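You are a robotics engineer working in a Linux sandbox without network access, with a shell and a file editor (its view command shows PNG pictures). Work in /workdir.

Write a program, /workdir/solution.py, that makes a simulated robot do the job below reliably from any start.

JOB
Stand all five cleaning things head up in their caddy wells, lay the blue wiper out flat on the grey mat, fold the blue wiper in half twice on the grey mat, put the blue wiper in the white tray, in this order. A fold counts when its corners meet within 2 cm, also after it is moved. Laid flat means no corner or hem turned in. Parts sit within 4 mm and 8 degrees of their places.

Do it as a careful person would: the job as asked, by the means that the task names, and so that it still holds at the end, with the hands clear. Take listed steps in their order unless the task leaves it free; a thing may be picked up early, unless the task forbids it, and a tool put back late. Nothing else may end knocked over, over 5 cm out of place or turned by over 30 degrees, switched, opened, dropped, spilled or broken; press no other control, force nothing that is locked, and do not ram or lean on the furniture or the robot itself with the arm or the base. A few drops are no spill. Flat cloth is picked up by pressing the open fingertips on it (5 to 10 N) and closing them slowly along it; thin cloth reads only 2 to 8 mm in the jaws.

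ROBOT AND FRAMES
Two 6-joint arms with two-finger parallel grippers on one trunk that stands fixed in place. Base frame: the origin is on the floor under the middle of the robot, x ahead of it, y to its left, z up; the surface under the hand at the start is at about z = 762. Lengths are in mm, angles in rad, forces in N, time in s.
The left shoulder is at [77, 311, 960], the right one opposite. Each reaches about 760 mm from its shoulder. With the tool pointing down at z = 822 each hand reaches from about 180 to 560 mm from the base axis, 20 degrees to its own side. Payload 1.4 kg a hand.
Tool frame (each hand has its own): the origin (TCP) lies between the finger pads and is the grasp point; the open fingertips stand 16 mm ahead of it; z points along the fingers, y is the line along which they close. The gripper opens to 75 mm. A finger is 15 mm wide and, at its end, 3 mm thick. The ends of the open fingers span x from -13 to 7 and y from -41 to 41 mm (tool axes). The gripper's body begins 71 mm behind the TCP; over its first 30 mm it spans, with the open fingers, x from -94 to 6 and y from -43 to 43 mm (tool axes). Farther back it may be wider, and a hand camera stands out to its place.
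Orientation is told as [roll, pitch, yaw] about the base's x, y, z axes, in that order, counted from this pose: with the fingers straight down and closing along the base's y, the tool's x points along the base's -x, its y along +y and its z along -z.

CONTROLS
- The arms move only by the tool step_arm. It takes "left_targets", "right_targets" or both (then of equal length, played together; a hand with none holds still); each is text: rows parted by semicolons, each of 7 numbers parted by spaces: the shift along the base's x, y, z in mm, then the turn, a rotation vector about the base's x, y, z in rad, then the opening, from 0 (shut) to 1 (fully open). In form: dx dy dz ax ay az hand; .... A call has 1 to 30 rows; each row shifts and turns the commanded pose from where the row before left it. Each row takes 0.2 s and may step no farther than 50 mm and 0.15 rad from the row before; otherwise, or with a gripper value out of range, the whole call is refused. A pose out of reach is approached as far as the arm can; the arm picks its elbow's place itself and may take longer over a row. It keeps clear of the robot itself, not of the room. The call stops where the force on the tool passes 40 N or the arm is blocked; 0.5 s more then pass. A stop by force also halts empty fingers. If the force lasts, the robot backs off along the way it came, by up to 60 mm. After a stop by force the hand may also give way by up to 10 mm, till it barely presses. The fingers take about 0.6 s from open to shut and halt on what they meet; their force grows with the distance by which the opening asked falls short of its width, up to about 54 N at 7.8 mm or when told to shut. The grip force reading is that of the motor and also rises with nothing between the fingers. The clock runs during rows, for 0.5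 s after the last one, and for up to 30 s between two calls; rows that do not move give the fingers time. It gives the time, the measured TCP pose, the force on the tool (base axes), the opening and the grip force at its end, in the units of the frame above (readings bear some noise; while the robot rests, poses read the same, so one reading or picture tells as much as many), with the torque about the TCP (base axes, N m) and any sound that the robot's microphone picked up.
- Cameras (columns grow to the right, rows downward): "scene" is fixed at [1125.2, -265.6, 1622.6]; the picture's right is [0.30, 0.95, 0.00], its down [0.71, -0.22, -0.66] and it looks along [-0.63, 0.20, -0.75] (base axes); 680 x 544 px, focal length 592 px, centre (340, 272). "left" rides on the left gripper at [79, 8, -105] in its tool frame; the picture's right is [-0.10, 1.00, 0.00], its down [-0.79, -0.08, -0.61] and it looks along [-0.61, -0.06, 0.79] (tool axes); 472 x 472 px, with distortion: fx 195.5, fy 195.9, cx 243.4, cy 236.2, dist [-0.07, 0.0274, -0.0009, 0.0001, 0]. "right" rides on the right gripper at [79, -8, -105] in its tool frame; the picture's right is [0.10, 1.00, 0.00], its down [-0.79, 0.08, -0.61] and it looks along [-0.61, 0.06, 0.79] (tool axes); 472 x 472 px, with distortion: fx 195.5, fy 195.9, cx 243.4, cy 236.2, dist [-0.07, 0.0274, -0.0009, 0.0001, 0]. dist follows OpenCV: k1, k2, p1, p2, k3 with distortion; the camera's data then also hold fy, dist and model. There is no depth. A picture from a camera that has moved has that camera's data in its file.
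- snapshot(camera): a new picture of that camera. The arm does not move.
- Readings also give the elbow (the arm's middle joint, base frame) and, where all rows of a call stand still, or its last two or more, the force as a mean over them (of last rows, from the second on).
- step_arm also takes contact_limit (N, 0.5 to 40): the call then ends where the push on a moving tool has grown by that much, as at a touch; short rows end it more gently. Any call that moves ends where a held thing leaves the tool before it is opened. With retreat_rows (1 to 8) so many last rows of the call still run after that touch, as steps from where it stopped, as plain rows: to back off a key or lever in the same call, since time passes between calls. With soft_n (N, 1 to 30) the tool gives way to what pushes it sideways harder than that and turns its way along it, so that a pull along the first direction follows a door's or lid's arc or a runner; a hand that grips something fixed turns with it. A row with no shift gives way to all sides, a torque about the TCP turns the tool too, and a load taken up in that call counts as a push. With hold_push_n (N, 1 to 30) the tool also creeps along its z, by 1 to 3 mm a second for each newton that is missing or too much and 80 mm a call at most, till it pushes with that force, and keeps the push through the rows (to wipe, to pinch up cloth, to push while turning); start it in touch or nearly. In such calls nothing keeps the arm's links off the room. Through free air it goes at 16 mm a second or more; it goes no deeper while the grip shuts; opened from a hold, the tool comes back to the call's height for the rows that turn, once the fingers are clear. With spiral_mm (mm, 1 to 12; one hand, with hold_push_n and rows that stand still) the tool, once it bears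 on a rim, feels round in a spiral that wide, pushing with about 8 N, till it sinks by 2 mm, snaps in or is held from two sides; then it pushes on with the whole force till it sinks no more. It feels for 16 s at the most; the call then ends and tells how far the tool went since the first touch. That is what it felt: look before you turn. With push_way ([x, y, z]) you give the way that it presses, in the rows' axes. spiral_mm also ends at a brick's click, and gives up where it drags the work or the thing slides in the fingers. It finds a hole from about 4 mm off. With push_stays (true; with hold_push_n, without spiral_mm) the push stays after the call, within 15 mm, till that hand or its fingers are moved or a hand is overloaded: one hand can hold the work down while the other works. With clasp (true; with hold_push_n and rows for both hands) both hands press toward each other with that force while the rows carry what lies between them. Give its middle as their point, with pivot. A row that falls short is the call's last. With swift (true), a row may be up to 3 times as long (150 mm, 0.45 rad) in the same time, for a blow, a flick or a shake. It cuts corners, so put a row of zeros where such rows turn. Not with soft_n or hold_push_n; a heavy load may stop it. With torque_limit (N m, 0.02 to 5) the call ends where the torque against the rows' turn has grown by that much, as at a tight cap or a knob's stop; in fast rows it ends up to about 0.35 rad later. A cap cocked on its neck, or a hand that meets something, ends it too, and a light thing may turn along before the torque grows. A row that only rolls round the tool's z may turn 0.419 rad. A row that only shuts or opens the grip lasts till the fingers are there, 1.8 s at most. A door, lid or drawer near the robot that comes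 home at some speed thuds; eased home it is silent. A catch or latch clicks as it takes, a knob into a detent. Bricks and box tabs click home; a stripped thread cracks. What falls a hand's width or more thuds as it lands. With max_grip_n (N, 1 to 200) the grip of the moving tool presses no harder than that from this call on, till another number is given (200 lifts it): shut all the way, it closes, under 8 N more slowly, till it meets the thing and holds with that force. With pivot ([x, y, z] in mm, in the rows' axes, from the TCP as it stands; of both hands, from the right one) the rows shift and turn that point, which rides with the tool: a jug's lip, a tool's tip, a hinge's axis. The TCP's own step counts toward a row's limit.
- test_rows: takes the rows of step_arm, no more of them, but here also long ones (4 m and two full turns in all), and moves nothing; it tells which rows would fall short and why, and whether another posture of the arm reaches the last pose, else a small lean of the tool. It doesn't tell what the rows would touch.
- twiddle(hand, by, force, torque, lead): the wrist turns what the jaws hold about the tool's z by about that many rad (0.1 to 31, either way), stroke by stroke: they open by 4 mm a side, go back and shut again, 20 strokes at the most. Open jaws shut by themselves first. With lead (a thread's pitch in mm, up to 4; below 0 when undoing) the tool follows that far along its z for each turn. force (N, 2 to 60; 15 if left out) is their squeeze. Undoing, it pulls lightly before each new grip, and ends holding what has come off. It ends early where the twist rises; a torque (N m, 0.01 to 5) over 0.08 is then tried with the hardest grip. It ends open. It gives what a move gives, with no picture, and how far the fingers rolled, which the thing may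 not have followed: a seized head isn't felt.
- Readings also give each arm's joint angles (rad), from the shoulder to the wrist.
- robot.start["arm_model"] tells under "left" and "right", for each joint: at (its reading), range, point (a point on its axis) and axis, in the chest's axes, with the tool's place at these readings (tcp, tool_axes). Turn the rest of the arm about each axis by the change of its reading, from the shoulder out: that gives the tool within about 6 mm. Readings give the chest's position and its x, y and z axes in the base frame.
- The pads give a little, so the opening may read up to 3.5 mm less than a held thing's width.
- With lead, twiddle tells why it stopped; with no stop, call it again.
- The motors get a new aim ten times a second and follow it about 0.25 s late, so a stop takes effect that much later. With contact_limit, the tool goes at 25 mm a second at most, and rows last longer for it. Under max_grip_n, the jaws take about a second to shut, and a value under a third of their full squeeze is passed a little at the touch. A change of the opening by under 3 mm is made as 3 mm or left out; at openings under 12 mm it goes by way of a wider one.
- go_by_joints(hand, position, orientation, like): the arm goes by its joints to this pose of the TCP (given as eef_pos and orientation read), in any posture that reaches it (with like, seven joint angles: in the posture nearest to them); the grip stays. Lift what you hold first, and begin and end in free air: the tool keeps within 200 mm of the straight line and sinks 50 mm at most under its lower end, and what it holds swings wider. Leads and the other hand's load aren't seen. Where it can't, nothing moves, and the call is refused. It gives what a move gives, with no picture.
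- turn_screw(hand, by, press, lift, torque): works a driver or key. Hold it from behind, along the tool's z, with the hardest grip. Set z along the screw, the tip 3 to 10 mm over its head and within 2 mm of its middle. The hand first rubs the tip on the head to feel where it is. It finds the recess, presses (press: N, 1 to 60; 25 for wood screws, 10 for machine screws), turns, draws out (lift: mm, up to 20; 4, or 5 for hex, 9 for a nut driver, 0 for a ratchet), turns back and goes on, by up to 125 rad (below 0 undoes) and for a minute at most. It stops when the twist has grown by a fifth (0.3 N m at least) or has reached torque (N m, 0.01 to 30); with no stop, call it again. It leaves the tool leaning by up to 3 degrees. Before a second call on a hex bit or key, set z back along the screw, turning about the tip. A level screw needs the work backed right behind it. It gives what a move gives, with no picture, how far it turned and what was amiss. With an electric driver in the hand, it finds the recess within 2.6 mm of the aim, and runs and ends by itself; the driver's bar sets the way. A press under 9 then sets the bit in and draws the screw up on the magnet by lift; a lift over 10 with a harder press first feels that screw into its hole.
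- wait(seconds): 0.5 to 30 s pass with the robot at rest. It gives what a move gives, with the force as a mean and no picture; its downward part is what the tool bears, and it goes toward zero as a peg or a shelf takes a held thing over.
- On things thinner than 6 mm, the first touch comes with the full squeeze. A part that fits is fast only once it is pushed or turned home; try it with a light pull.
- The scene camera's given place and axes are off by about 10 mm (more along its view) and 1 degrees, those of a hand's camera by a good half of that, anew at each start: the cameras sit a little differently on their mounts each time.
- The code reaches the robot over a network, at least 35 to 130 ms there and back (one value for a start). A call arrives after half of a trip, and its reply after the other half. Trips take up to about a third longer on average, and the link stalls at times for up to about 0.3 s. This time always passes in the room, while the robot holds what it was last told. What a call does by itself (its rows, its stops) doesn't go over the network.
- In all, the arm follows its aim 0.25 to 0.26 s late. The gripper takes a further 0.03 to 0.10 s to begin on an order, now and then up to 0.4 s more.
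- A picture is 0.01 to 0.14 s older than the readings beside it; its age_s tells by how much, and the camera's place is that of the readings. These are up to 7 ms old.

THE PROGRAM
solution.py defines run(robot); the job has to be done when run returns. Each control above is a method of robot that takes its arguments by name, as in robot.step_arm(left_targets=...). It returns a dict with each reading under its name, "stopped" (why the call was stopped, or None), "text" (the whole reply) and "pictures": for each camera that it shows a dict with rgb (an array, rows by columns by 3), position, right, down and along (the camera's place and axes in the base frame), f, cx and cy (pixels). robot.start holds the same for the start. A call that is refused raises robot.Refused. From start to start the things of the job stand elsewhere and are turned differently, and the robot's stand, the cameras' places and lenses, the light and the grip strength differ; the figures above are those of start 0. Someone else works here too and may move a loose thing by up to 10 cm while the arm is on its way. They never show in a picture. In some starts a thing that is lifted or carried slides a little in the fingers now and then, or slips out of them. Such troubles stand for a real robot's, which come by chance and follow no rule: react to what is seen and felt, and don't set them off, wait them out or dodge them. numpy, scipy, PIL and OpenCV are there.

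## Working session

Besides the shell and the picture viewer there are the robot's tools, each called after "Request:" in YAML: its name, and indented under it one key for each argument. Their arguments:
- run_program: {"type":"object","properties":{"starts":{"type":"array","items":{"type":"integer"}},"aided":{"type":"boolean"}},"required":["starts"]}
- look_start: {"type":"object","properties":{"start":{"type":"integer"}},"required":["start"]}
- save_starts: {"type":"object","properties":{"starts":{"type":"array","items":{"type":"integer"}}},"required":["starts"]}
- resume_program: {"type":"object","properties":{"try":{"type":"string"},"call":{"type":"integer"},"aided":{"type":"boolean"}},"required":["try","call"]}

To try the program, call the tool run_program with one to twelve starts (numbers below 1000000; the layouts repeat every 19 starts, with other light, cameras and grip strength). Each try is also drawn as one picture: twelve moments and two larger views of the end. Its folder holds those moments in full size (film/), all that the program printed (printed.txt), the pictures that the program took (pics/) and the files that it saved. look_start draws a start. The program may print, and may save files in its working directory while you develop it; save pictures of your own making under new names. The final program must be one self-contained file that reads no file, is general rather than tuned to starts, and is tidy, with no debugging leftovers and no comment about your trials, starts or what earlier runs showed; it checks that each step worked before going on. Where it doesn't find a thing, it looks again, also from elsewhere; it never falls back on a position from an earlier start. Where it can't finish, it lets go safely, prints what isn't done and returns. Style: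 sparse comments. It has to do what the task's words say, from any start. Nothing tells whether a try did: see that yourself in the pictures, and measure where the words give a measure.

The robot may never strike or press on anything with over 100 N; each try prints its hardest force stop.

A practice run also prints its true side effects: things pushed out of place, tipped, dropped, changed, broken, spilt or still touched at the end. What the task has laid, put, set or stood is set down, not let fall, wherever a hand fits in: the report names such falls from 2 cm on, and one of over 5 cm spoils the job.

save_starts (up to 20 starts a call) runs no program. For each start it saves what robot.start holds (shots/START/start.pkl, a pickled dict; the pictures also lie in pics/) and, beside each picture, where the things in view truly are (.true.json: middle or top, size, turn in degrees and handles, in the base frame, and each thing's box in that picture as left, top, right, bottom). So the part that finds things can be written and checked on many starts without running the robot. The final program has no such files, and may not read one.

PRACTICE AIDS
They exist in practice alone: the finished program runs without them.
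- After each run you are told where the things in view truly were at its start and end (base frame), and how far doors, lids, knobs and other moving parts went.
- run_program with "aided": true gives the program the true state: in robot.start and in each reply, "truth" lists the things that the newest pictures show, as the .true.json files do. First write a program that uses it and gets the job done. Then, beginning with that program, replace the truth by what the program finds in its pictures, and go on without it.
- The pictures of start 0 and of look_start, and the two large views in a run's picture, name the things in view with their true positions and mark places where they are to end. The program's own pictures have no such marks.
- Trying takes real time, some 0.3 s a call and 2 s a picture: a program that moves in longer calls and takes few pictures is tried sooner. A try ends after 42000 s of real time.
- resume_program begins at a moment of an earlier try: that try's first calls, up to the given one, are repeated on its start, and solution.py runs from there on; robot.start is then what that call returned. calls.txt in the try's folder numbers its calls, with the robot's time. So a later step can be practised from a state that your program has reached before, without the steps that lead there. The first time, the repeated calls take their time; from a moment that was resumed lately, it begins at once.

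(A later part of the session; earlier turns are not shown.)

```bash
cd /workdir && cat src/rig.py src/main.py src/sheet.py
```

```text
class Trouble(Exception):
    """Something that the current step can't cope with."""


def between(A, B, count):
    twist = twist_between(A, B)
    return [nudged(A, twist * (k + 1) / count) for k in range(count)]


def steps_for(A, B, speed):
    twist = twist_between(A, B)
    return max(1, int(np.ceil(max(norm(twist[:3]) / speed, norm(twist[3:]) * 335 / speed))))


def find_square(view, colour, half, z):
    """Pose of the level rectangle of this colour that stands out best from the table."""
    cell, best = 6.0, (-1.0, None)
    ticks = np.arange(-150, 151) * cell
    for yaw in np.radians(np.arange(-45, 45, 5)):
        frame = pose((450, 0, z), rot(yaw * Z))
        points = apply(frame, np.stack(np.meshgrid(ticks, ticks, [0], indexing="ij"), -1)[:, :, 0])
        own, table = (view.evidence(points, name)[0] for name in (colour, "table"))
        inner, outer = (tuple(np.round(2 * (np.array(half)[::-1] + more) / cell).astype(int) | 1) for more in (-3, 20))
        total = lambda image, size: cv2.boxFilter(image, -1, size, normalize=False, borderType=cv2.BORDER_CONSTANT)
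        ring = (total(table - own, outer) - total(table - own, inner)) / (np.prod(outer) - np.prod(inner))
        score = (total(own - table, inner) / np.prod(inner) + ring) / 2
        at = np.unravel_index(score.argmax(), score.shape)
        if score[at] > best[0]:
            best = (float(score[at]), pose(points[at], frame[:3, :3]))
    return best[1]


def rest_pose(arm, eye):
    """The pose beside the robot in which the arm hides the least of the table from this eye."""
    sights = unit(np.array(list(itertools.product(range(250, 701, 50), range(-300, 251, 50), [TABLE]))) - eye)
    poses = [tool_pose(level(arm.chain.base) + reach * heading(way) + 1010 * Z, way - 0.1 * arm.sign, 0.15, way)
             for reach, way in zip((232, 232, 380, 380), arm.sign * vec(0.6, 1.0, 1.4, 1.8))]
    centres, radii = arm.balls(poses)
    hides = np.linalg.norm(np.cross((centres - eye)[:, :, None], sights), axis=-1) < radii[:, None] + 15
    return poses[hides.any(1).sum(1).argmin()]


class Rig:
    """The robot: motion in true poses, and pictures with true camera poses."""

    def __init__(self, robot):
        self.robot = robot
        self.arms = {side: Arm(robot.start, side) for side in SIDES}
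        self.left, self.right = self.arms["left"], self.arms["right"]
        self.gains = {camera: vec(1.06, 1, 1) for camera in ("scene", *SIDES)}
        self.rests = {arm: rest_pose(arm, vec(*robot.start["pictures"]["scene"]["position"])) for arm in self.arms.values()}
        self.scene_pose = self.mat = None
        self.solids = {}
        self.reply = robot.start

    def other(self, arm):
        return self.right if arm is self.left else self.left

    def note(self, reply):
        self.reply = reply
        for arm in self.arms.values():
            arm.take(reply)

    def wait(self, seconds):
        self.note(self.robot.wait(seconds=seconds))

    def play(self, paths, openings=None, **options):
        """Plays one row for each true pose; False if the robot stopped or fell short."""
        count = max(len(path) for path in paths.values())
        commands, grips = {}, {}
        for arm, path in paths.items():
            path = np.array(list(path) + [path[-1]] * (count - len(path)))
            joints = arm.joints_for(path)
            if (arm.chain.margin(joints) < min(-0.03, arm.chain.margin(arm.joints) - 0.03)).any():
                raise Trouble(f"a move lies beyond the {arm.side} arm's reach")
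            commands[arm] = arm.chain.forward(joints)
            grips[arm] = np.broadcast_to((openings or {}).get(arm, arm.opening), count)
        rows = {arm: [] for arm in paths}
        for k in range(count):
            before = {arm: commands[arm][k - 1] if k else arm.command for arm in paths}
            parts = max(steps_for(before[arm], commands[arm][k], 147 if options.get("swift") else 49) for arm in paths)
            for arm in paths:
                twist = twist_between(before[arm], commands[arm][k]) / parts
                twist[np.abs(twist) < vec(*[0.02] * 3, *[1e-4] * 3)] = 0
                rows[arm] += [np.r_[twist, grips[arm][k]]] * parts
        for first in range(0, len(rows[arm]), 30):
            batch = {arm: rows[arm][first:first + 30] for arm in paths}
            text = {arm.side + "_targets": ";".join(" ".join(f"{v:.5f}" for v in row) for row in batch[arm]) for arm in paths}
            self.note(self.robot.step_arm(**text, **options))
            stopped = self.reply["stopped"] or any("out of reach" in key for key in self.reply)
            for arm in paths:
                arm.opening = batch[arm][-1][6]
                for row in batch[arm]:
                    arm.command = nudged(arm.command, row[:6])
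                trace(self, arm, batch[arm], options)  #DBG
                if stopped or "hold_push_n" in options or "soft_n" in options:
                    arm.command = arm.reading
                if stopped and np.ptp(grips[arm]):
                    arm.opening = min(1.0, arm.gap / 75)
            if stopped:
                log("stopped", self.reply["stopped"], [self.reply[key] for key in self.reply if "out of reach" in key])  #DBG
                return False
        return True

    def plan(self, goals, speed=40, starts=None):
        """Straight moves, together, through one pose or a list of poses for each arm."""
        stops = {arm: [starts[arm] if starts else arm.aim, *np.reshape(goal, (-1, 4, 4))] for arm, goal in goals.items()}
        paths = {arm: [] for arm in goals}
        for k in range(1, len(next(iter(stops.values())))):
            count = max(steps_for(way[k - 1], way[k], speed) for way in stops.values())
            for arm, way in stops.items():
                paths[arm] += between(way[k - 1], way[k], count)
        return paths

    def move(self, goals, speed=40, openings=None, **options):
        return self.play(self.plan(goals, speed), openings, **options)

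    def clearance(self, paths, gap=None, skip=()):
        """For each row, the least distance of the moving arms from the things, the trunk and each other."""
        solids = [body for name, body in self.solids.items() if name not in skip]
        balls = {arm: arm.balls(paths[arm], gap) if arm in paths else arm.balls([arm.aim]) for arm in self.arms.values()}
        return np.min([apart(*balls.values()) - 10] + [room(balls[arm], solids) for arm in paths], 0)

    def allows(self, paths, margin=6, **options):
        STATE["asked"] = (self, paths, options)  #DBG
        return all(arm.reaches(path, 0.02).all() for arm, path in paths.items()) and self.clearance(paths, **options).min() > margin

    def travel(self, arm, goal, opening=None):
        """Swings the arm to a pose, over or round what is in the way."""
        if arm.tip[2] < TABLE + 35:
            self.play({arm: leaned(arm, between(arm.aim, shifted(arm.aim, 60 * Z), 3))})
        start, gap = arm.aim, max(arm.gap, 75 * (opening or 0))
        lowest = lambda path: np.min((lambda centres, radii: centres[..., 2] - radii)(*arm.balls(path, gap)), -1)
        floor = min(TABLE + 80, lowest([start, goal]).min() - 3)
        ends = self.clearance({arm: [start, goal]}, gap)
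        if ends[1] < -4:
            raise Trouble(f"there is no room for the {arm.side} arm")
        raised = lambda T, z, aside=0: leaned(arm, shifted(T, vec(0, aside * arm.sign, max(0, z - T[2, 3]))))[0]
        ways = [[]] + [[raised(start, z, aside), raised(goal, z, aside)] for aside in (0, 70) for z in (860, 920, 980, 1040)]
        ways += [[raised(start, z), self.rests[arm], raised(goal, z)] for z in (920, 1020)]
        for margin in (min(25, ends.min() - 3), min(8, ends.min() - 5)):
            for way in ways:
                stops = [start, *way, goal]
                path = np.concatenate([self.joint_path(arm, a, b) for a, b in zip(stops, stops[1:])])
                if self.allows({arm: path}, margin, gap=gap) and lowest(path).min() > floor:
                    if self.play({arm: path}, None if opening is None else {arm: opening}):
                        return
                    raise Trouble(f"the {arm.side} arm was stopped on its way")
        raise Trouble(f"there is no free way for the {arm.side} arm")

    def settle(self, goals, within=1.2, tries=3):
        """Aims beyond the goals by what the joints' friction holds the tools back."""
        for _ in range(tries):
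            misses = {arm: level(tip_of(goal) - arm.tip) for arm, goal in goals.items()}
            aims = {arm: [shifted(arm.aim, miss)] for arm, miss in misses.items() if within < norm(miss) < 15}
            if not aims:
                break
            self.play(aims)

    def joint_path(self, arm, start, goal, speed=42):
        first, last = arm.joints_for(np.array([start, goal]))
        rough = arm.tool_at(np.linspace(first, last, 7))
        count = max(steps_for(a, b, speed / 6) for a, b in zip(rough, rough[1:]))
        return arm.tool_at(np.linspace(first, last, count + 1)[1:])

    def grip(self, openings, rows=1, **options):
        still = {arm: [arm.aim] * rows for arm in openings}
        ramps = {arm: np.linspace(arm.opening, value, rows + 1)[1:] for arm, value in openings.items()}
        return self.play(still, ramps, **options)

    def look(self, camera, picture=None):
        picture = picture or self.robot.snapshot(camera=camera)["pictures"][camera]
        view = View(picture, self.gains[camera])
        view.name = camera
        if camera in self.arms:
            arm = self.arms[camera]
            view.pose = arm.pose @ arm.true_mount()
            for corners in (PALM, finger_corners(arm.gap, -1), finger_corners(arm.gap, 1)):
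                view.cover(apply(arm.pose, corners))
        elif self.scene_pose is not None:
            view.pose = self.scene_pose
        for arm in self.arms.values():
            if arm.side != camera and self.scene_pose is not None:
                view.cover_balls(*arm.balls(arm.pose))
        record(self, view, picture)  #DBG
        return view

    def balance(self, view):
        ticks = np.linspace(-0.9, 0.9, 25)
        points = apply(self.mat.pose, np.stack(np.meshgrid(*np.outer(MAT_HALF, ticks), [0]), -1).reshape(-1, 3))
        pixels = view.project(points)
        colours = view.sample(pixels[view.shows(pixels)])
        colours = colours[likeness(colours, "white") > 0.1]
        if len(colours) > 40:
            grey = np.median(colours, 0)
            self.gains[view.name] = self.gains[view.name] * (140 if view.name == "scene" else grey[1]) / grey

    def find_mat(self):
        """Finds the mat, which then is the landmark for all cameras."""
        view = self.look("scene")
        self.mat = Body(MAT, find_square(view, "white", MAT_HALF, MAT_TOP))
        self.balance(view)
        view, fits = self.look("scene"), []
        for shift in (0, 35 * X, -35 * X, 35 * Y, -35 * Y):
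            mat = Body(MAT, shifted(self.mat.pose, shift), spread_of((15, 15, 0.01), (0.001, 0.001, 4)))
            view.pose, view.spread = view.told, spread_of(10, 0.7)
            align([view], [mat], (14, 8, 4, 2, 2))
            fits.append((mat.share, mat.pose, view.pose))
            if mat.share > 0.75:
                break
        share, self.mat.pose, place = max(fits, key=lambda fit: fit[0])
        log("mat share %.2f" % share, len(fits))  #DBG
        self.scene_pose = place if share > 0.5 else None
        return share > 0.5

    def learn(self, arm):
        """Takes a picture with the hand's camera and improves the arm's model from the mat in it."""
        view = self.look(arm.side)
        self.register(arm, view)
        return view

    def register(self, arm, view):
        told, spread, wide = view.pose, arm.camera_spread(arm.joints), spread_of(25, 4)
        doubt = np.sqrt(np.diag(spread))
        starts = [(told, spread, 4 + 3 * doubt[:3].max() + 630 * doubt[3:].max()), (told, wide, 28)]
        if not arm.sightings:
            starts += [(shifted(told, self.mat.pose[:3, 3] - find_square(view, "white", MAT_HALF, MAT_TOP)[:3, 3]), wide, 40)]
        found = share = 0
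        for view.pose, view.spread, reach in starts:
            align([view], [self.mat], [r for r in (40, 28, 18, 12, 8, 5) if r <= reach] + [3, 2, 2])
            if self.mat.found > 1.12 * found:
                found, share, best = self.mat.found, self.mat.share, (view.pose, view.info)
            if share > 0.88:
                break
        view.pose, view.spread = told, None
        log("register", arm.side, "found %.0f share %.2f" % (found, share), found and twist_between(told, best[0]) * vec(1, 1, 1, 57.3, 57.3, 57.3))  #DBG
        if found < 50 or share < 0.5:
            return False
        view.pose, view.info = best
        if not self.left.sightings + self.right.sightings:
            # The hand knows its place better than the scene camera knows the mat's.
            shift = level((arm.reading - view.pose @ inv(arm.mount))[:3, 3])
            view.pose, self.mat.pose, self.scene_pose = (shifted(T, shift) for T in (view.pose, self.mat.pose, self.scene_pose))
        arm.add_sighting(view, arm.joints)
        arm.calibrate()
        return True

    def calibrate(self, arm):
        """Shows the mat to the hand's camera from several postures."""
        centre, side = self.mat.pose[:3, 3], arm.sign
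        looks = [(-20, 20, 235, 0.0, 0.15, 0.0), (10, 110, 200, -0.9, 0.3, -0.6), (30, -40, 180, 0.7, 0.35, 0.0),
                 (110, 90, 190, -1.5, 0.55, 0.0), (-70, 120, 170, -0.5, 0.5, -1.6), (-60, 10, 240, 0.2, 0.55, 0.2),
                 (-40, 170, 230, -1.3, 0.3, 1.0), (230, 30, 155, -0.3, 0.45, -0.3)]
        for x, y, z, yaw, lean, way in looks:
            place = centre + vec(x, y * side, z)
            place[0] = max(place[0], 350)
            for back in range(0, 300, 15):
                goal = tool_pose(place - back * unit((place - arm.chain.base) * vec(1, 1, 0)), yaw * side, lean, way * side)
                if arm.reaches(goal, 0.08):
                    self.play({arm: self.joint_path(arm, arm.aim, goal)}, {arm: 1.0})
                    self.wait(0.5)
                    view = self.look(arm.side)
                    if self.register(arm, view):
                        if len(arm.sightings) == 1:
                            self.balance(view)
                        arm.add_fingertips(view)
                    break
        if len(arm.sightings) < 3:
            raise Trouble(f"the {arm.side} hand's camera could not be calibrated on the mat")
        arm.calibrate()

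    def park(self, *arms):
        for arm in arms or sorted(self.arms.values(), key=lambda arm: arm.tip[0]):
            if norm(twist_between(arm.aim, self.rests[arm])) > 5:
                self.travel(arm, self.rests[arm])
def prepare(rig):
    """Finds the mat and the tray, and measures both arms against the mat."""
    if not rig.find_mat():
        rig.park()
        if not rig.find_mat():
            raise Trouble("the grey mat isn't in sight")
    rig.park(rig.left)
    for arm in (rig.right, rig.left):
        rig.calibrate(arm)
        e = arm.error; log(arm.side, len(arm.sightings), len(arm.tips), np.degrees(e[:6]), e[6:9], np.degrees(e[9:12]), e[12:15], np.degrees(e[15:18]))  #DBG
        rig.park(arm)
    locate_tray(rig)
    checkpoint(rig, "cal")  #DBG


def work(rig, undone):
    """Does the job, striking each step off the list once the pictures show it done."""
    if not RESUME: prepare(rig)  #DBG
    if "stage" not in STATE.get("more", {}): left = Stower(rig).stow_all(); log("LEFT", left); seats(rig)  #DBG
    else: left = []  #DBG
    """  #DBG
    prepare(rig)
    left = Stower(rig).stow_all()
    """  #DBG
    if left:
        raise Trouble("not in the caddy: " + ", ".join(left))
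    del undone[0]
    folder = Folder(rig)
    folder.__dict__.update(STATE.get("more", {}))  #DBG
    try:
        folder.finish()
        while log("NOTE DONE") or rig.reply["t"] < CYCLE: folder.stage, folder.layered = 0, True; folder.finish()  #DBG
    finally:
        del undone[:folder.stage]


def run(robot):
    undone = ["standing the cleaning things in their wells", "laying the blue wiper out flat", "the first fold",
              "the second fold", "putting the blue wiper in the tray"]
    rig, STATE["more"] = restore(robot) if RESUME else (Rig(Spy(robot)), {})  #DBG
    """  #DBG
    rig = Rig(robot)
    """  #DBG
    try:
        work(rig, undone)
    except (Trouble, robot.Refused) as trouble:
        print(f"Stopped: {trouble}.")
        log("TROUBLE END", trouble, why())  #DBG
        with suppress(Trouble, robot.Refused):
            rig.park()
    except Late: log("TROUBLE LATE")  #DBG
    except Exception: import traceback; log(traceback.format_exc()[-700:]); print("EXCEPTION")  #DBG
    log("NOTE END", len(undone)); dump(rig)  #DBG
    print("Not done: " + "; ".join(undone) + "." if undone else "The job is done.")
def crossing(first, second):
    """Where two level lines, each a point and a direction, meet."""
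    (p, u), (q, v) = first, second
    sine = np.cross(u, v)[2]
    return p + u * np.cross(q - p, v)[2] / (sine if abs(sine) > 1e-3 else 1e-3)


def line_through(points):
    ux, uy, x, y = cv2.fitLine(np.float32(points[:, :2]), cv2.DIST_HUBER, 2.0, 0.01, 0.01).ravel()
    return vec(x, y, MAT_TOP), vec(ux, uy, 0)


Corner = namedtuple("Corner", "index point inward angle")


class Sheet:
    """The wiper's outline as seen from above, pieced together from pictures."""

    CELL = 2.0
    GRID = np.stack(np.meshgrid(np.arange(140, 900, CELL), np.arange(-720, 520, CELL), [MAT_TOP], indexing="ij"), -1)[:, :, 0]

    def __init__(self, view, solids=(), z=MAT_TOP):
        self.z = z
        self.blue = view.evidence(self.GRID + (z + 1.5 - MAT_TOP) * Z, "wiper")[0]
        for solid in solids:
            self.blue[solid.gap(self.GRID + 5 * Z) < 5] = 0
        self.trace()

    def refine(self, view, centre, radius=90):
        """Takes a part of the outline from a closer picture; what stands up is cut back by both pictures."""
        near = np.linalg.norm((self.GRID - centre)[..., :2], axis=-1) < radius
        blue, shown = view.evidence(self.GRID[near] + (self.z + 1.5 - MAT_TOP) * Z, "wiper")
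        if shown[self.blue[near] > 0.5].any() and blue[shown & (self.blue[near] > 0.5)].mean() < 0.4:
            raise Trouble("the blue wiper isn't where it was seen")
        self.blue[near] = np.where(shown, np.minimum(blue, ndimage.maximum_filter(self.blue, 9)[near]), self.blue[near])
        self.trace()

    def trace(self):
        mask = cv2.morphologyEx(np.uint8(self.blue > 0.55), cv2.MORPH_OPEN, np.ones((2, 2), np.uint8), anchor=(0, 0))
        mask = np.roll(mask, (1, 1), (0, 1))
        contour = max(cv2.findContours(mask, cv2.RETR_EXTERNAL, cv2.CHAIN_APPROX_NONE)[0], key=cv2.contourArea, default=None)
        if contour is None or cv2.contourArea(contour) * self.CELL ** 2 < 4000:
            raise Trouble("the blue wiper isn't in sight")
        ring = ndimage.gaussian_filter1d(self.GRID[contour[:, 0, 1], contour[:, 0, 0]], 1.0, axis=0, mode="wrap")
        twice = np.cross(ring, np.roll(ring, -1, 0))[:, 2].sum()
        ring = np.concatenate([ring, ring[:1]])[::1 if twice > 0 else -1]
        run = np.r_[0, np.cumsum(np.linalg.norm(np.diff(ring, axis=0), axis=1))]
        self.ring = np.stack([np.interp(np.arange(0, run[-1], self.CELL), run, ring[:, k]) for k in range(3)], 1)
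        self.area = abs(twice) / 2 + run[-1] * self.CELL / 2
        self.box = np.c_[cv2.boxPoints(cv2.minAreaRect(np.float32(self.ring[:, :2]))), np.full(4, MAT_TOP)]
        self.middle = self.box.mean(0)
        self.corners = self.find_corners()

    def stretch(self, first, last):
        return self.ring[np.arange(first, first + (last - first) % len(self.ring) + 1) % len(self.ring)]

    def find_corners(self):
        before, after = (unit(np.roll(self.ring, k, 0) - self.ring) for k in (12, -12))
        angles = np.arctan2(np.cross(after, before)[:, 2], (after * before).sum(1)) % (2 * np.pi)
        corners = []
        for k in np.flatnonzero((angles == ndimage.minimum_filter1d(angles, 21, mode="wrap")) & (angles < 2.5)):
            point = crossing(line_through(self.stretch(k - 14, k - 3)), line_through(self.stretch(k + 3, k + 14)))
            corners.append(Corner(k, point if norm(point - self.ring[k]) < 7 else self.ring[k], unit(before[k] + after[k]), angles[k]))
        return corners

    def corner_near(self, point):
        return min(self.corners, key=lambda corner: norm(corner.point - point) + 15 * corner.angle)

    def edge_point(self, point, out):
        """The outermost place of the outline on a line through the point."""
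        aside = np.abs(np.cross(self.ring - point, out)[:, 2])
        reach = ((self.ring - point) @ out)[aside < max(6, aside.min() + 1)]
        return point + out * np.median(reach[reach > reach.max() - 8])

    def quad(self):
        """The corners at which the outline's sides would meet: near right, far right, far left, near left."""
        corners = self.box[np.argsort([bearing(corner - self.middle) for corner in self.box])]
        for reach in (40, 20):
            lines = []
            for a, b in zip(corners, np.roll(corners, -1, 0)):
                along, across = (self.ring - a) @ (b - a) / norm(b - a) ** 2, np.cross(self.ring - a, unit(b - a))[:, 2]
                side = self.ring[(np.abs(along - 0.5) < 0.42) & (np.abs(across) < reach)]
                lines.append(line_through(side) if len(side) > 20 else (a, unit(b - a)))
            corners = np.array([crossing(lines[k - 1], lines[k]) for k in range(4)])
        return corners

    def misfit(self, length, width):
        """By how many mm the outline departs from a rectangle: in its sides' lengths, in their course, and at each corner."""
        corners = self.quad()
        ends = np.roll(corners, -1, 0)
        sides = np.linalg.norm(ends - corners, axis=1)
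        size = min(np.abs(sides - np.tile(pair, 2)).max() for pair in ((length, width), (width, length)))
        gaps = np.linalg.norm(self.ring[:, None] - corners, axis=2)
        strays = np.abs([np.cross(self.ring - a, unit(b - a))[:, 2] for a, b in zip(corners, ends)]).min(0)
        return float(size), float(strays[gaps.min(1) > 30].max()), gaps.min(0)
```

```bash
cd /workdir && cat src/arm.py src/debug.py; cat build.py ed.py
```

```text
FINGERTIP, TIP = vec(5.1, 39.1, 16.0), vec(2, 0, 15)
# A finger is a triangular plate. Along the tool's z: its far edge and its half thickness.
FINGER = [(13.5, -9, 2), (8, -13, 2.5), (1, -19, 3.2), (-7, -26, 4.2), (-16, -35, 5.6), (-27, -48, 7.7),
          (-40, -66, 10.2), (-58, -94, 13.5)]
PALM = np.array(list(itertools.product((-95, -18), (-50, 50), (-62, -230))), float)


def hand_balls(gap):
    """Balls (x, y, z, radius) that fill the hand, in the tool frame."""
    balls = [(x, way * (gap / 2 + r), z, r) for z, edge, r in FINGER for way in (-1, 1)
             for x in np.linspace(edge + r, 7 - r, 5)]
    balls += [(x, y, -87, 18) for x in (-82, -57, -32, -8) for y in (-28, 0, 28)]
    balls += [(-44, 0, z, 31) for z in (-110, -140, -170, -200)]
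    return np.array(balls + [(5, 0, -123, 7), (25, 0, -123, 7), (45, 0, -123, 7), (81, 0, -121, 23)], float)


def finger_corners(gap, way):
    """Corners of a solid a little larger than one finger, in the tool frame."""
    sections = [(17.5, -6, 2)] + FINGER
    return np.array([(x, way * (gap / 2 + y), z) for z, edge, r in sections for x in (edge - 1, 9) for y in (-2, 2 * r + 2)])


class Arm:
    """One arm, with a model of how its true pose departs from the readings, learned from its camera."""

    # Joint offsets, base shift and turn, camera shift and turn, sag, play.
    USUAL = np.r_[np.zeros(10), np.radians(-0.6), np.zeros(7), np.radians([0.05, 0.08, 0.4, 0.21, 0.17])]
    DOUBT = np.r_[np.radians([0.5, 0.5, 0.8, 4, 3, 4]), 18, 10, 4, np.radians([0.25, 0.6, 1.2]),
                  4, 4, 9, np.radians([0.45] * 3), np.radians([0.03, 0.06, 0.2, 0.15, 0.12])]
    STIFFNESS = vec(80, 80, 80, 10, 10, 10)

    def __init__(self, start, side):
        self.side, self.sign = side, 1 if side == "left" else -1
        self.chain = Chain(start, side)
        self.error, self.doubt = self.USUAL.copy(), np.diag(self.DOUBT ** 2)
        self.sightings, self.tips = [], []
        self.opening, self.load = 1.0, np.zeros((0, 4))
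        self.take(start)
        self.command = self.reading
        self.mount = inv(self.reading) @ View(start["pictures"][side]).told
        self.calibrate()

    def take(self, reply):
        get = lambda key: np.array(reply[f"{self.side}_{key}"], float)
        self.reading = pose(get("eef_pos"), Rotation.from_euler("xyz", get("orientation")).as_matrix() @ TOOL_DOWN)
        self.joints = self.chain.inverse(self.reading)
        self.force, self.gap, self.squeeze = get("contact_force"), float(get("finger_gap")), float(get("finger_force"))

    def slack(self, q, error):
        loads = self.chain.loads(q)
        slack = error[:6] + loads * np.r_[0, error[18:21], 0, 0]
        return slack + np.tanh(loads * 10) * np.r_[0, 0, 0, error[21:23], 0]

    def footing(self, error):
        return nudged(pose(self.chain.base), error[6:12]) @ pose(-self.chain.base)

    def tool_at(self, q, error=None):
        error = self.error if error is None else error
        return self.footing(error) @ self.chain.forward(q + self.slack(q, error))

    def true_mount(self, error=None):
        return self.mount @ nudged(np.eye(4), (self.error if error is None else error)[12:18])

    def joints_for(self, T):
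        q = self.chain.inverse(inv(self.footing(self.error)) @ T)
        return q - self.slack(q - self.slack(q, self.error), self.error)

    def pushing(self, T, force, point=TIP):
        """The aim at which the soft joints make the tool, held up at T, push with this force."""
        q = self.joints_for(T)
        tool, points, axes = self.chain.frames(q)
        torques = (np.cross(apply(tool, point) - points, force) * axes).sum(1) / 1000
        return T @ inv(self.tool_at(q)) @ self.tool_at(q + torques / self.STIFFNESS)

    def reaches(self, T, margin=0.04):
        return self.chain.margin(self.joints_for(np.asarray(T))) > margin

    def balls(self, T, gap=None):
        """Centres and radii of balls that fill the load, the hand and the arm at tool poses T."""
        hand = np.r_[self.load, hand_balls(self.gap if gap is None else gap)]
        T = np.asarray(T)
        points = self.chain.frames(self.joints_for(T))[1]
        links = [points[..., j, :] * (1 - f) + points[..., j + 1, :] * f for j in (1, 2) for f in (0.2, 0.4, 0.6, 0.8, 1)]
        links = np.stack(links + [points[..., 4, :], points[..., 0, :]], -2) + self.error[6:9]
        centres = hand[:, :3] @ np.swapaxes(T[..., :3, :3], -1, -2) + T[..., None, :3, 3]
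        return np.concatenate([centres, links], -2), np.r_[hand[:, 3], [44] * 10, 60, 50]

    @property
    def pose(self):
        return self.tool_at(self.joints)

    @property
    def aim(self):
        return self.tool_at(self.chain.inverse(self.command))

    @property
    def tip(self):
        return apply(self.pose, TIP)

    def camera_spread(self, q):
        camera = lambda error: self.tool_at(q, error) @ self.true_mount(error)
        now = camera(self.error)
        J = np.array([twist_between(now, camera(self.error + step)) for step in np.diag(self.DOUBT) * 0.01]).T
        J /= self.DOUBT * 0.01
        return J @ self.doubt @ J.T + spread_of(0.7, 0.15)

    def add_sighting(self, view, q):
        noise = spread_of(0.4, 0.1)
        values, vectors = np.linalg.eigh(view.info @ np.linalg.inv(np.eye(6) + noise @ view.info))
        self.sightings.append((q, view.pose, (vectors * np.sqrt(np.maximum(values, 0))).T))

    def add_fingertips(self, view):
        """Measures the points of the open fingers where they stand against the mat."""
        for way in (-1, 1):
            point = FINGERTIP * vec(1, way, 1)
            u, v = np.round(view.pixels(apply(inv(self.true_mount()), point))).astype(int)
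            patch = view.image[v - 24:v + 25, u - 22:u + 23].mean(2)
            dark = cv2.resize(patch, None, fx=4, fy=4, interpolation=cv2.INTER_CUBIC) < 0.68 * np.median(patch[:8])
            labels = ndimage.label(dark)[0]
            dark &= labels == np.bincount(labels[-1], dark[-1]).argmax()
            rows = np.flatnonzero(dark.any(1))
            if len(rows) and 8 < rows[0] < 170 and np.median(view.map("mat")[v - 24:v + 4, u - 22:u + 23]) > 0.7:
                columns = np.nonzero(dark[rows[0]:rows[0] + 8])[1]
                if np.ptp(columns) < 32 and not dark[:rows[0] + 12, [0, -1]].any():
                    apex = (vec(columns.mean(), rows[0] - 0.5) + 0.5) / 4 - 0.5 + (u - 22, v - 24)
                    self.tips.append((point, apex, view.pixels))

    def calibrate(self):
        # In the middle of its field the grasp point is read nearly right, however the hand is tilted.
        middle = tool_pose((400, 280 * self.sign, 850))
        blank = (self.chain.inverse(middle), np.eye(4), np.zeros((6, 6)))
        q, seen, roots = (np.array(column) for column in zip(blank, *self.sightings))
        near = lambda apex, reach: sum(norm(apex - tip[1]) < reach for tip in self.tips)
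        agreeing = [tip for tip in self.tips if 2 * near(tip[1], 2) > near(tip[1], 55)]

        def misses(scaled):
            error = self.USUAL + scaled * self.DOUBT
            mount, tools = self.true_mount(error), self.tool_at(q, error)
            cameras = tools @ mount
            turn = Rotation.from_matrix(cameras[:, :3, :3] @ seen[:, :3, :3].transpose(0, 2, 1)).as_rotvec()
            twist = np.c_[cameras[:, :3, 3] - seen[:, :3, 3], turn]
            tips = [(pixels(apply(inv(mount), point)) - apex) / 0.6 for point, apex, pixels in agreeing]
            return np.r_[(roots @ twist[..., None]).ravel(), np.ravel(tips), (tools[0] - middle)[:3, 3] / 6, scaled]

        first = (self.error - self.USUAL) / self.DOUBT
        fit = optimize.least_squares(misses, first, loss="soft_l1", f_scale=2.5, max_nfev=15)
        self.error = self.USUAL + fit.x * self.DOUBT
        self.doubt = np.linalg.inv(fit.jac.T @ fit.jac + 0.1 * np.eye(len(first))) * np.outer(self.DOUBT, self.DOUBT)
import pickle, os, base64, zlib
np.set_printoptions(precision=1, suppress=True, linewidth=200)
LOG = []
STATE = {}
def log(*a):
    with open("dbg.txt", "a") as f:
        print("[%.0f #%d]" % (STATE["rig"].reply.get("t", 0), STATE["rig"].robot.n) if "rig" in STATE else "", *a, file=f)
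class Spy:
    def __init__(s, robot):
        s.r = robot; s.start = robot.start; s.Refused = robot.Refused; s.truth = robot.start.get("truth"); s.n = 0
    def __getattr__(s, name):
        f = getattr(s.r, name)
        def call(**k):
            r = f(**k); s.n += 1
            if name == "snapshot": s.truth = r.get("truth")
            return r
        return call
def record(rig, view, picture):
    STATE["rig"] = rig
    view.number = rig.robot.n
    LOG.append(dict(n=rig.robot.n, cam=view.name, view=view, lens={k: v for k, v in picture.items() if k != "rgb"}, gain=rig.gains[view.name].copy(),
                    truth=rig.robot.truth, tools={s: a.pose for s, a in rig.arms.items()}, gaps={s: a.gap for s, a in rig.arms.items()},
                    joints={s: a.joints for s, a in rig.arms.items()}, t=rig.reply.get("t"), tag=STATE.get("tag")))
    for e in LOG[-12:-11]:
        if "view" in e: e["pose"] = e.pop("view").pose
def dump(rig, **more):
    out = [{**{k: v for k, v in e.items() if k != "view"}, **({"pose": e["view"].pose} if "view" in e else {})} for e in LOG]
    arms = {s: dict(error=a.error, doubt=a.doubt, mount=a.mount, tips=[t[:2] for t in a.tips], sightings=a.sightings) for s, a in rig.arms.items()}
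    start = {k: v for k, v in rig.robot.start.items() if k != "pictures"}
    pickle.dump(dict(log=out, arms=arms, mat=rig.mat.pose if rig.mat else None, scene=rig.scene_pose, start=start, gains=rig.gains, **more), open("log.pkl", "wb"))
def truth(rig, name):
    return next((t for t in rig.robot.truth or [] if name in t["name"]), None)
def checkpoint(rig, name, **more):
    """Saves what a resumed run needs."""
    st = STATE.get("start") or rig.robot.start
    start = {k: v for k, v in st.items() if k not in ("pictures", "text")}
    start["pictures"] = {c: {**p, "rgb": np.zeros((4, 4, 3), np.uint8)} for c, p in st["pictures"].items()}
    arms = {s: dict(error=a.error, doubt=a.doubt, sightings=a.sightings, tips=[t[:2] for t in a.tips], opening=a.opening, command=a.command) for s, a in rig.arms.items()}
    pickle.dump(dict(n=rig.robot.n, t=rig.reply.get('t', 0), start=start, arms=arms, mat=rig.mat.pose, scene=rig.scene_pose, gains=rig.gains, solids={n: b.pose for n, b in rig.solids.items()}, more=more), open(f"cp_{rig.robot.n:04d}_{name}.pkl", "wb"))
def restore(robot):
    Ds = [pickle.loads(zlib.decompress(base64.b64decode(r))) for r in RESUME]
    D = min(Ds, key=lambda D: sum(norm(np.array(D['start']['arm_model'][s]['tcp']) * 0 + D['arms'][s]['command'][:3, 3] - robot.start[s + '_eef_pos']) for s in SIDES) + 10 * abs(D.get('t', 0) - robot.start['t']))
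    spy = Spy(robot); now = spy.start; spy.start = STATE["start"] = D["start"]; spy.n = D["n"]
    rig = Rig(spy); STATE["rig"] = rig
    rig.mat, rig.scene_pose, rig.gains = Body(MAT, D["mat"]), D["scene"], D["gains"]
    rig.solids = {n: Body({**SHAPES, 'caddy': CADDY, 'tray': TRAY, 'rest': REST}[n], T) for n, T in D.get('solids', {}).items()}
    rig.note(now)
    for s, a in rig.arms.items():
        a.__dict__.update(D["arms"][s]); v = View(D["start"]["pictures"][s]); a.tips = [(*t, v.pixels) for t in a.tips]
    return rig, D["more"]
def fixed(rig, p):
    c = np.array(next(t for t in rig.robot.start['truth'] if t['name'] == 'grey mat')['top']); c[2] = MAT_TOP
    return apply(rig.mat.pose @ inv(pose(c)), p)
def own_corners(rig):
    t = truth(rig, 'blue wiper')
    return t and fixed(rig, np.array(t['own_corners']))
def report(w):
    t = truth(w.rig, 'blue wiper'); S = w.sheet
    if not t: return log('SURVEY area %.2f' % (S.area / SIDE ** 2), np.hstack(S.misfit(SIDE, SIDE)).round())
    c = STATE['own'] = own_corners(w.rig); d = np.linalg.norm(c[:, None] - c, axis=2); q = S.quad()
    log('SURVEY open', t['lies_open'], 'area %.2f' % (S.area / SIDE ** 2), 'misfit', np.hstack(S.misfit(SIDE, SIDE)).round(), 'quad', np.linalg.norm(q - np.roll(q, 1, 0), axis=1).round(),
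        'D', d[np.triu_indices(4, 1)].round(), 'z', (c[:, 2] - MAT_TOP).round(), 'top', t['top_z'])
def miss_of(w):
    if 'own' not in STATE: return ''
    return np.linalg.norm(w.sheet.quad()[:, None] - STATE['own'], axis=2).min(1).round()
def pairs(w, tag):
    c = own_corners(w.rig)
    if c is None: return log('PAIRS', tag, 'unseen')
    d = np.linalg.norm(c[:, None] - c, axis=2)[np.triu_indices(4, 1)]; e = np.linalg.norm((c[:, None] - c)[..., :2], axis=2)[np.triu_indices(4, 1)]
    log('PAIRS', tag, d[d < 100].round(), 'xy', e[d < 100].round(), 'rel', (c - vec(*c[0, :2], MAT_TOP)).round().astype(int).tolist())
def judge(w, what, *points):
    LOG[-1].setdefault('marks', []).extend(points)
    if 'own' in STATE:
        d = np.linalg.norm((np.array(points)[:, None] - STATE['own'])[..., :2], axis=2); log('CHOICE', what, d.argmin(1), d.min(1).round())
def why():
    if 'asked' not in STATE: return ''
    rig, paths, o = STATE['asked']; b = {a: a.balls(np.array(paths[a]) if a in paths else [a.aim], o.get('gap')) for a in rig.arms.values()}; out = []
    for a, p in paths.items():
        q = a.joints_for(np.array(p)); m = a.chain.margin(q); j = np.minimum(q - a.chain.range[:, 0] - vec(0, 0, .25, 0, .1, 0), a.chain.range[:, 1] - q)[m.argmin()].argmin()
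        near = min((room(b[a], [s]).min(), n) for n, s in rig.solids.items())
        out.append('%s reach %.2f %d/%d j%d beam %.0f room %.0f %s' % (a.side[0], m.min(), m.argmin(), len(m), j, room(b[a], []).min(), *near))
    return '; '.join(out) + ' apart %.0f' % apart(*b.values()).min()
RESUME = None
def compare(rig, tag, name, b, *more):
    t = truth(rig, name)
    if b is None: return log(tag, name, 'NONE')
    LOG[-1].setdefault('bodies', {})[name] = b.pose
    d = '' if not t else '%s tilt %.0f/%.0f' % (apply(b.pose, t['size'][2] / 2 * Z) - fixed(rig, np.array(t['centre'])), np.degrees(np.arccos(b.pose[2, 2])), t['tilt'])
    log(tag, name.split()[-1][:3], 's%.2f f%.0f u%.2f' % (b.share, b.found, b.support), d, *more)
def seats(rig):
    T = {}
    for e in LOG[-6:]: T.update({t['name']: t for t in e['truth'] or []})
    if 'cleaning caddy' not in T: return
    c = T['cleaning caddy']; C = pose(c['centre'], rot(np.radians(c['yaw']) * Z)); out = []
    for n in SHAPES:
        t = next((t for k, t in T.items() if n in k), None)
        out.append(n.split()[1][:3] + (' ?' if not t else ' %s t%.0f' % ((apply(inv(C), t['centre']) - vec(WELLS[n][0], 0, t['size'][2] / 2 - 18)).round().astype(int).tolist(), t['tilt'])))
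    log('SEATS', *out)
def trace(rig, arm, rows, o):
    with open('trace.txt', 'a') as f:
        q = arm.chain.inverse(arm.command)
        print('#%d %.1f %s n%d' % (rig.robot.n, rig.reply['t'], arm.side[0], len(rows)), 'd', np.sum(rows, 0)[:3], 'lag', (arm.command - arm.reading)[:3, 3], 'q', np.degrees(q - arm.joints).round(2).tolist(), 'F', arm.force, o or '', rig.reply['stopped'] or '', file=f)
CAP, CYCLE = 1350, 1100
class Late(Exception): pass
def late():
    if STATE["rig"].reply["t"] > CAP: raise Late
import sys,re,base64,zlib,glob
# build.py main.py [final | checkpoint-file]: concatenates the parts
parts=open('/workdir/parts.txt').read().split()
final=len(sys.argv)>2 and sys.argv[2]=='final'
txt=[open(f'/workdir/src/{p}.py').read().rstrip('\n') for p in parts if not(final and p=='debug')]+[open(sys.argv[1]).read().rstrip('\n')]
s='\n\n\n'.join(txt)+'\n'
if final: s=''.join(l for l in s.splitlines(True) if '#DBG' not in l)
elif len(sys.argv)>2:
    fs=[sorted(glob.glob(g))[-1] for g in sys.argv[2:]]; print('resume from',fs)
    s=s.replace('RESUME = None','RESUME = %r'%[base64.b64encode(zlib.compress(open(f,'rb').read())) for f in fs])
open('/workdir/solution.py','w').write(s); compile(s,'solution.py','exec')
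import re
class Ed:
    def __init__(s,f): s.f='/workdir/src/'+f; s.s=open(s.f).read()
    def sub(s,a,b):
        assert s.s.count(a)==1,(s.s.count(a),a); s.s=s.s.replace(a,b)
    def method(s,name,new):
        m=re.search(r'(    @staticmethod\n)?    def %s\(.*?(?=\n    def |\n    @|\n\n\n|\Z)'%name,s.s,re.S); assert m,name
        rest=s.s[m.end():]; s.s=s.s[:m.start()]+(new.rstrip('\n')+('' if rest.startswith('\n\n') else '\n') if new else '')+(rest if new else rest[1:])
    def save(s): open(s.f,'w').write(s.s)
```

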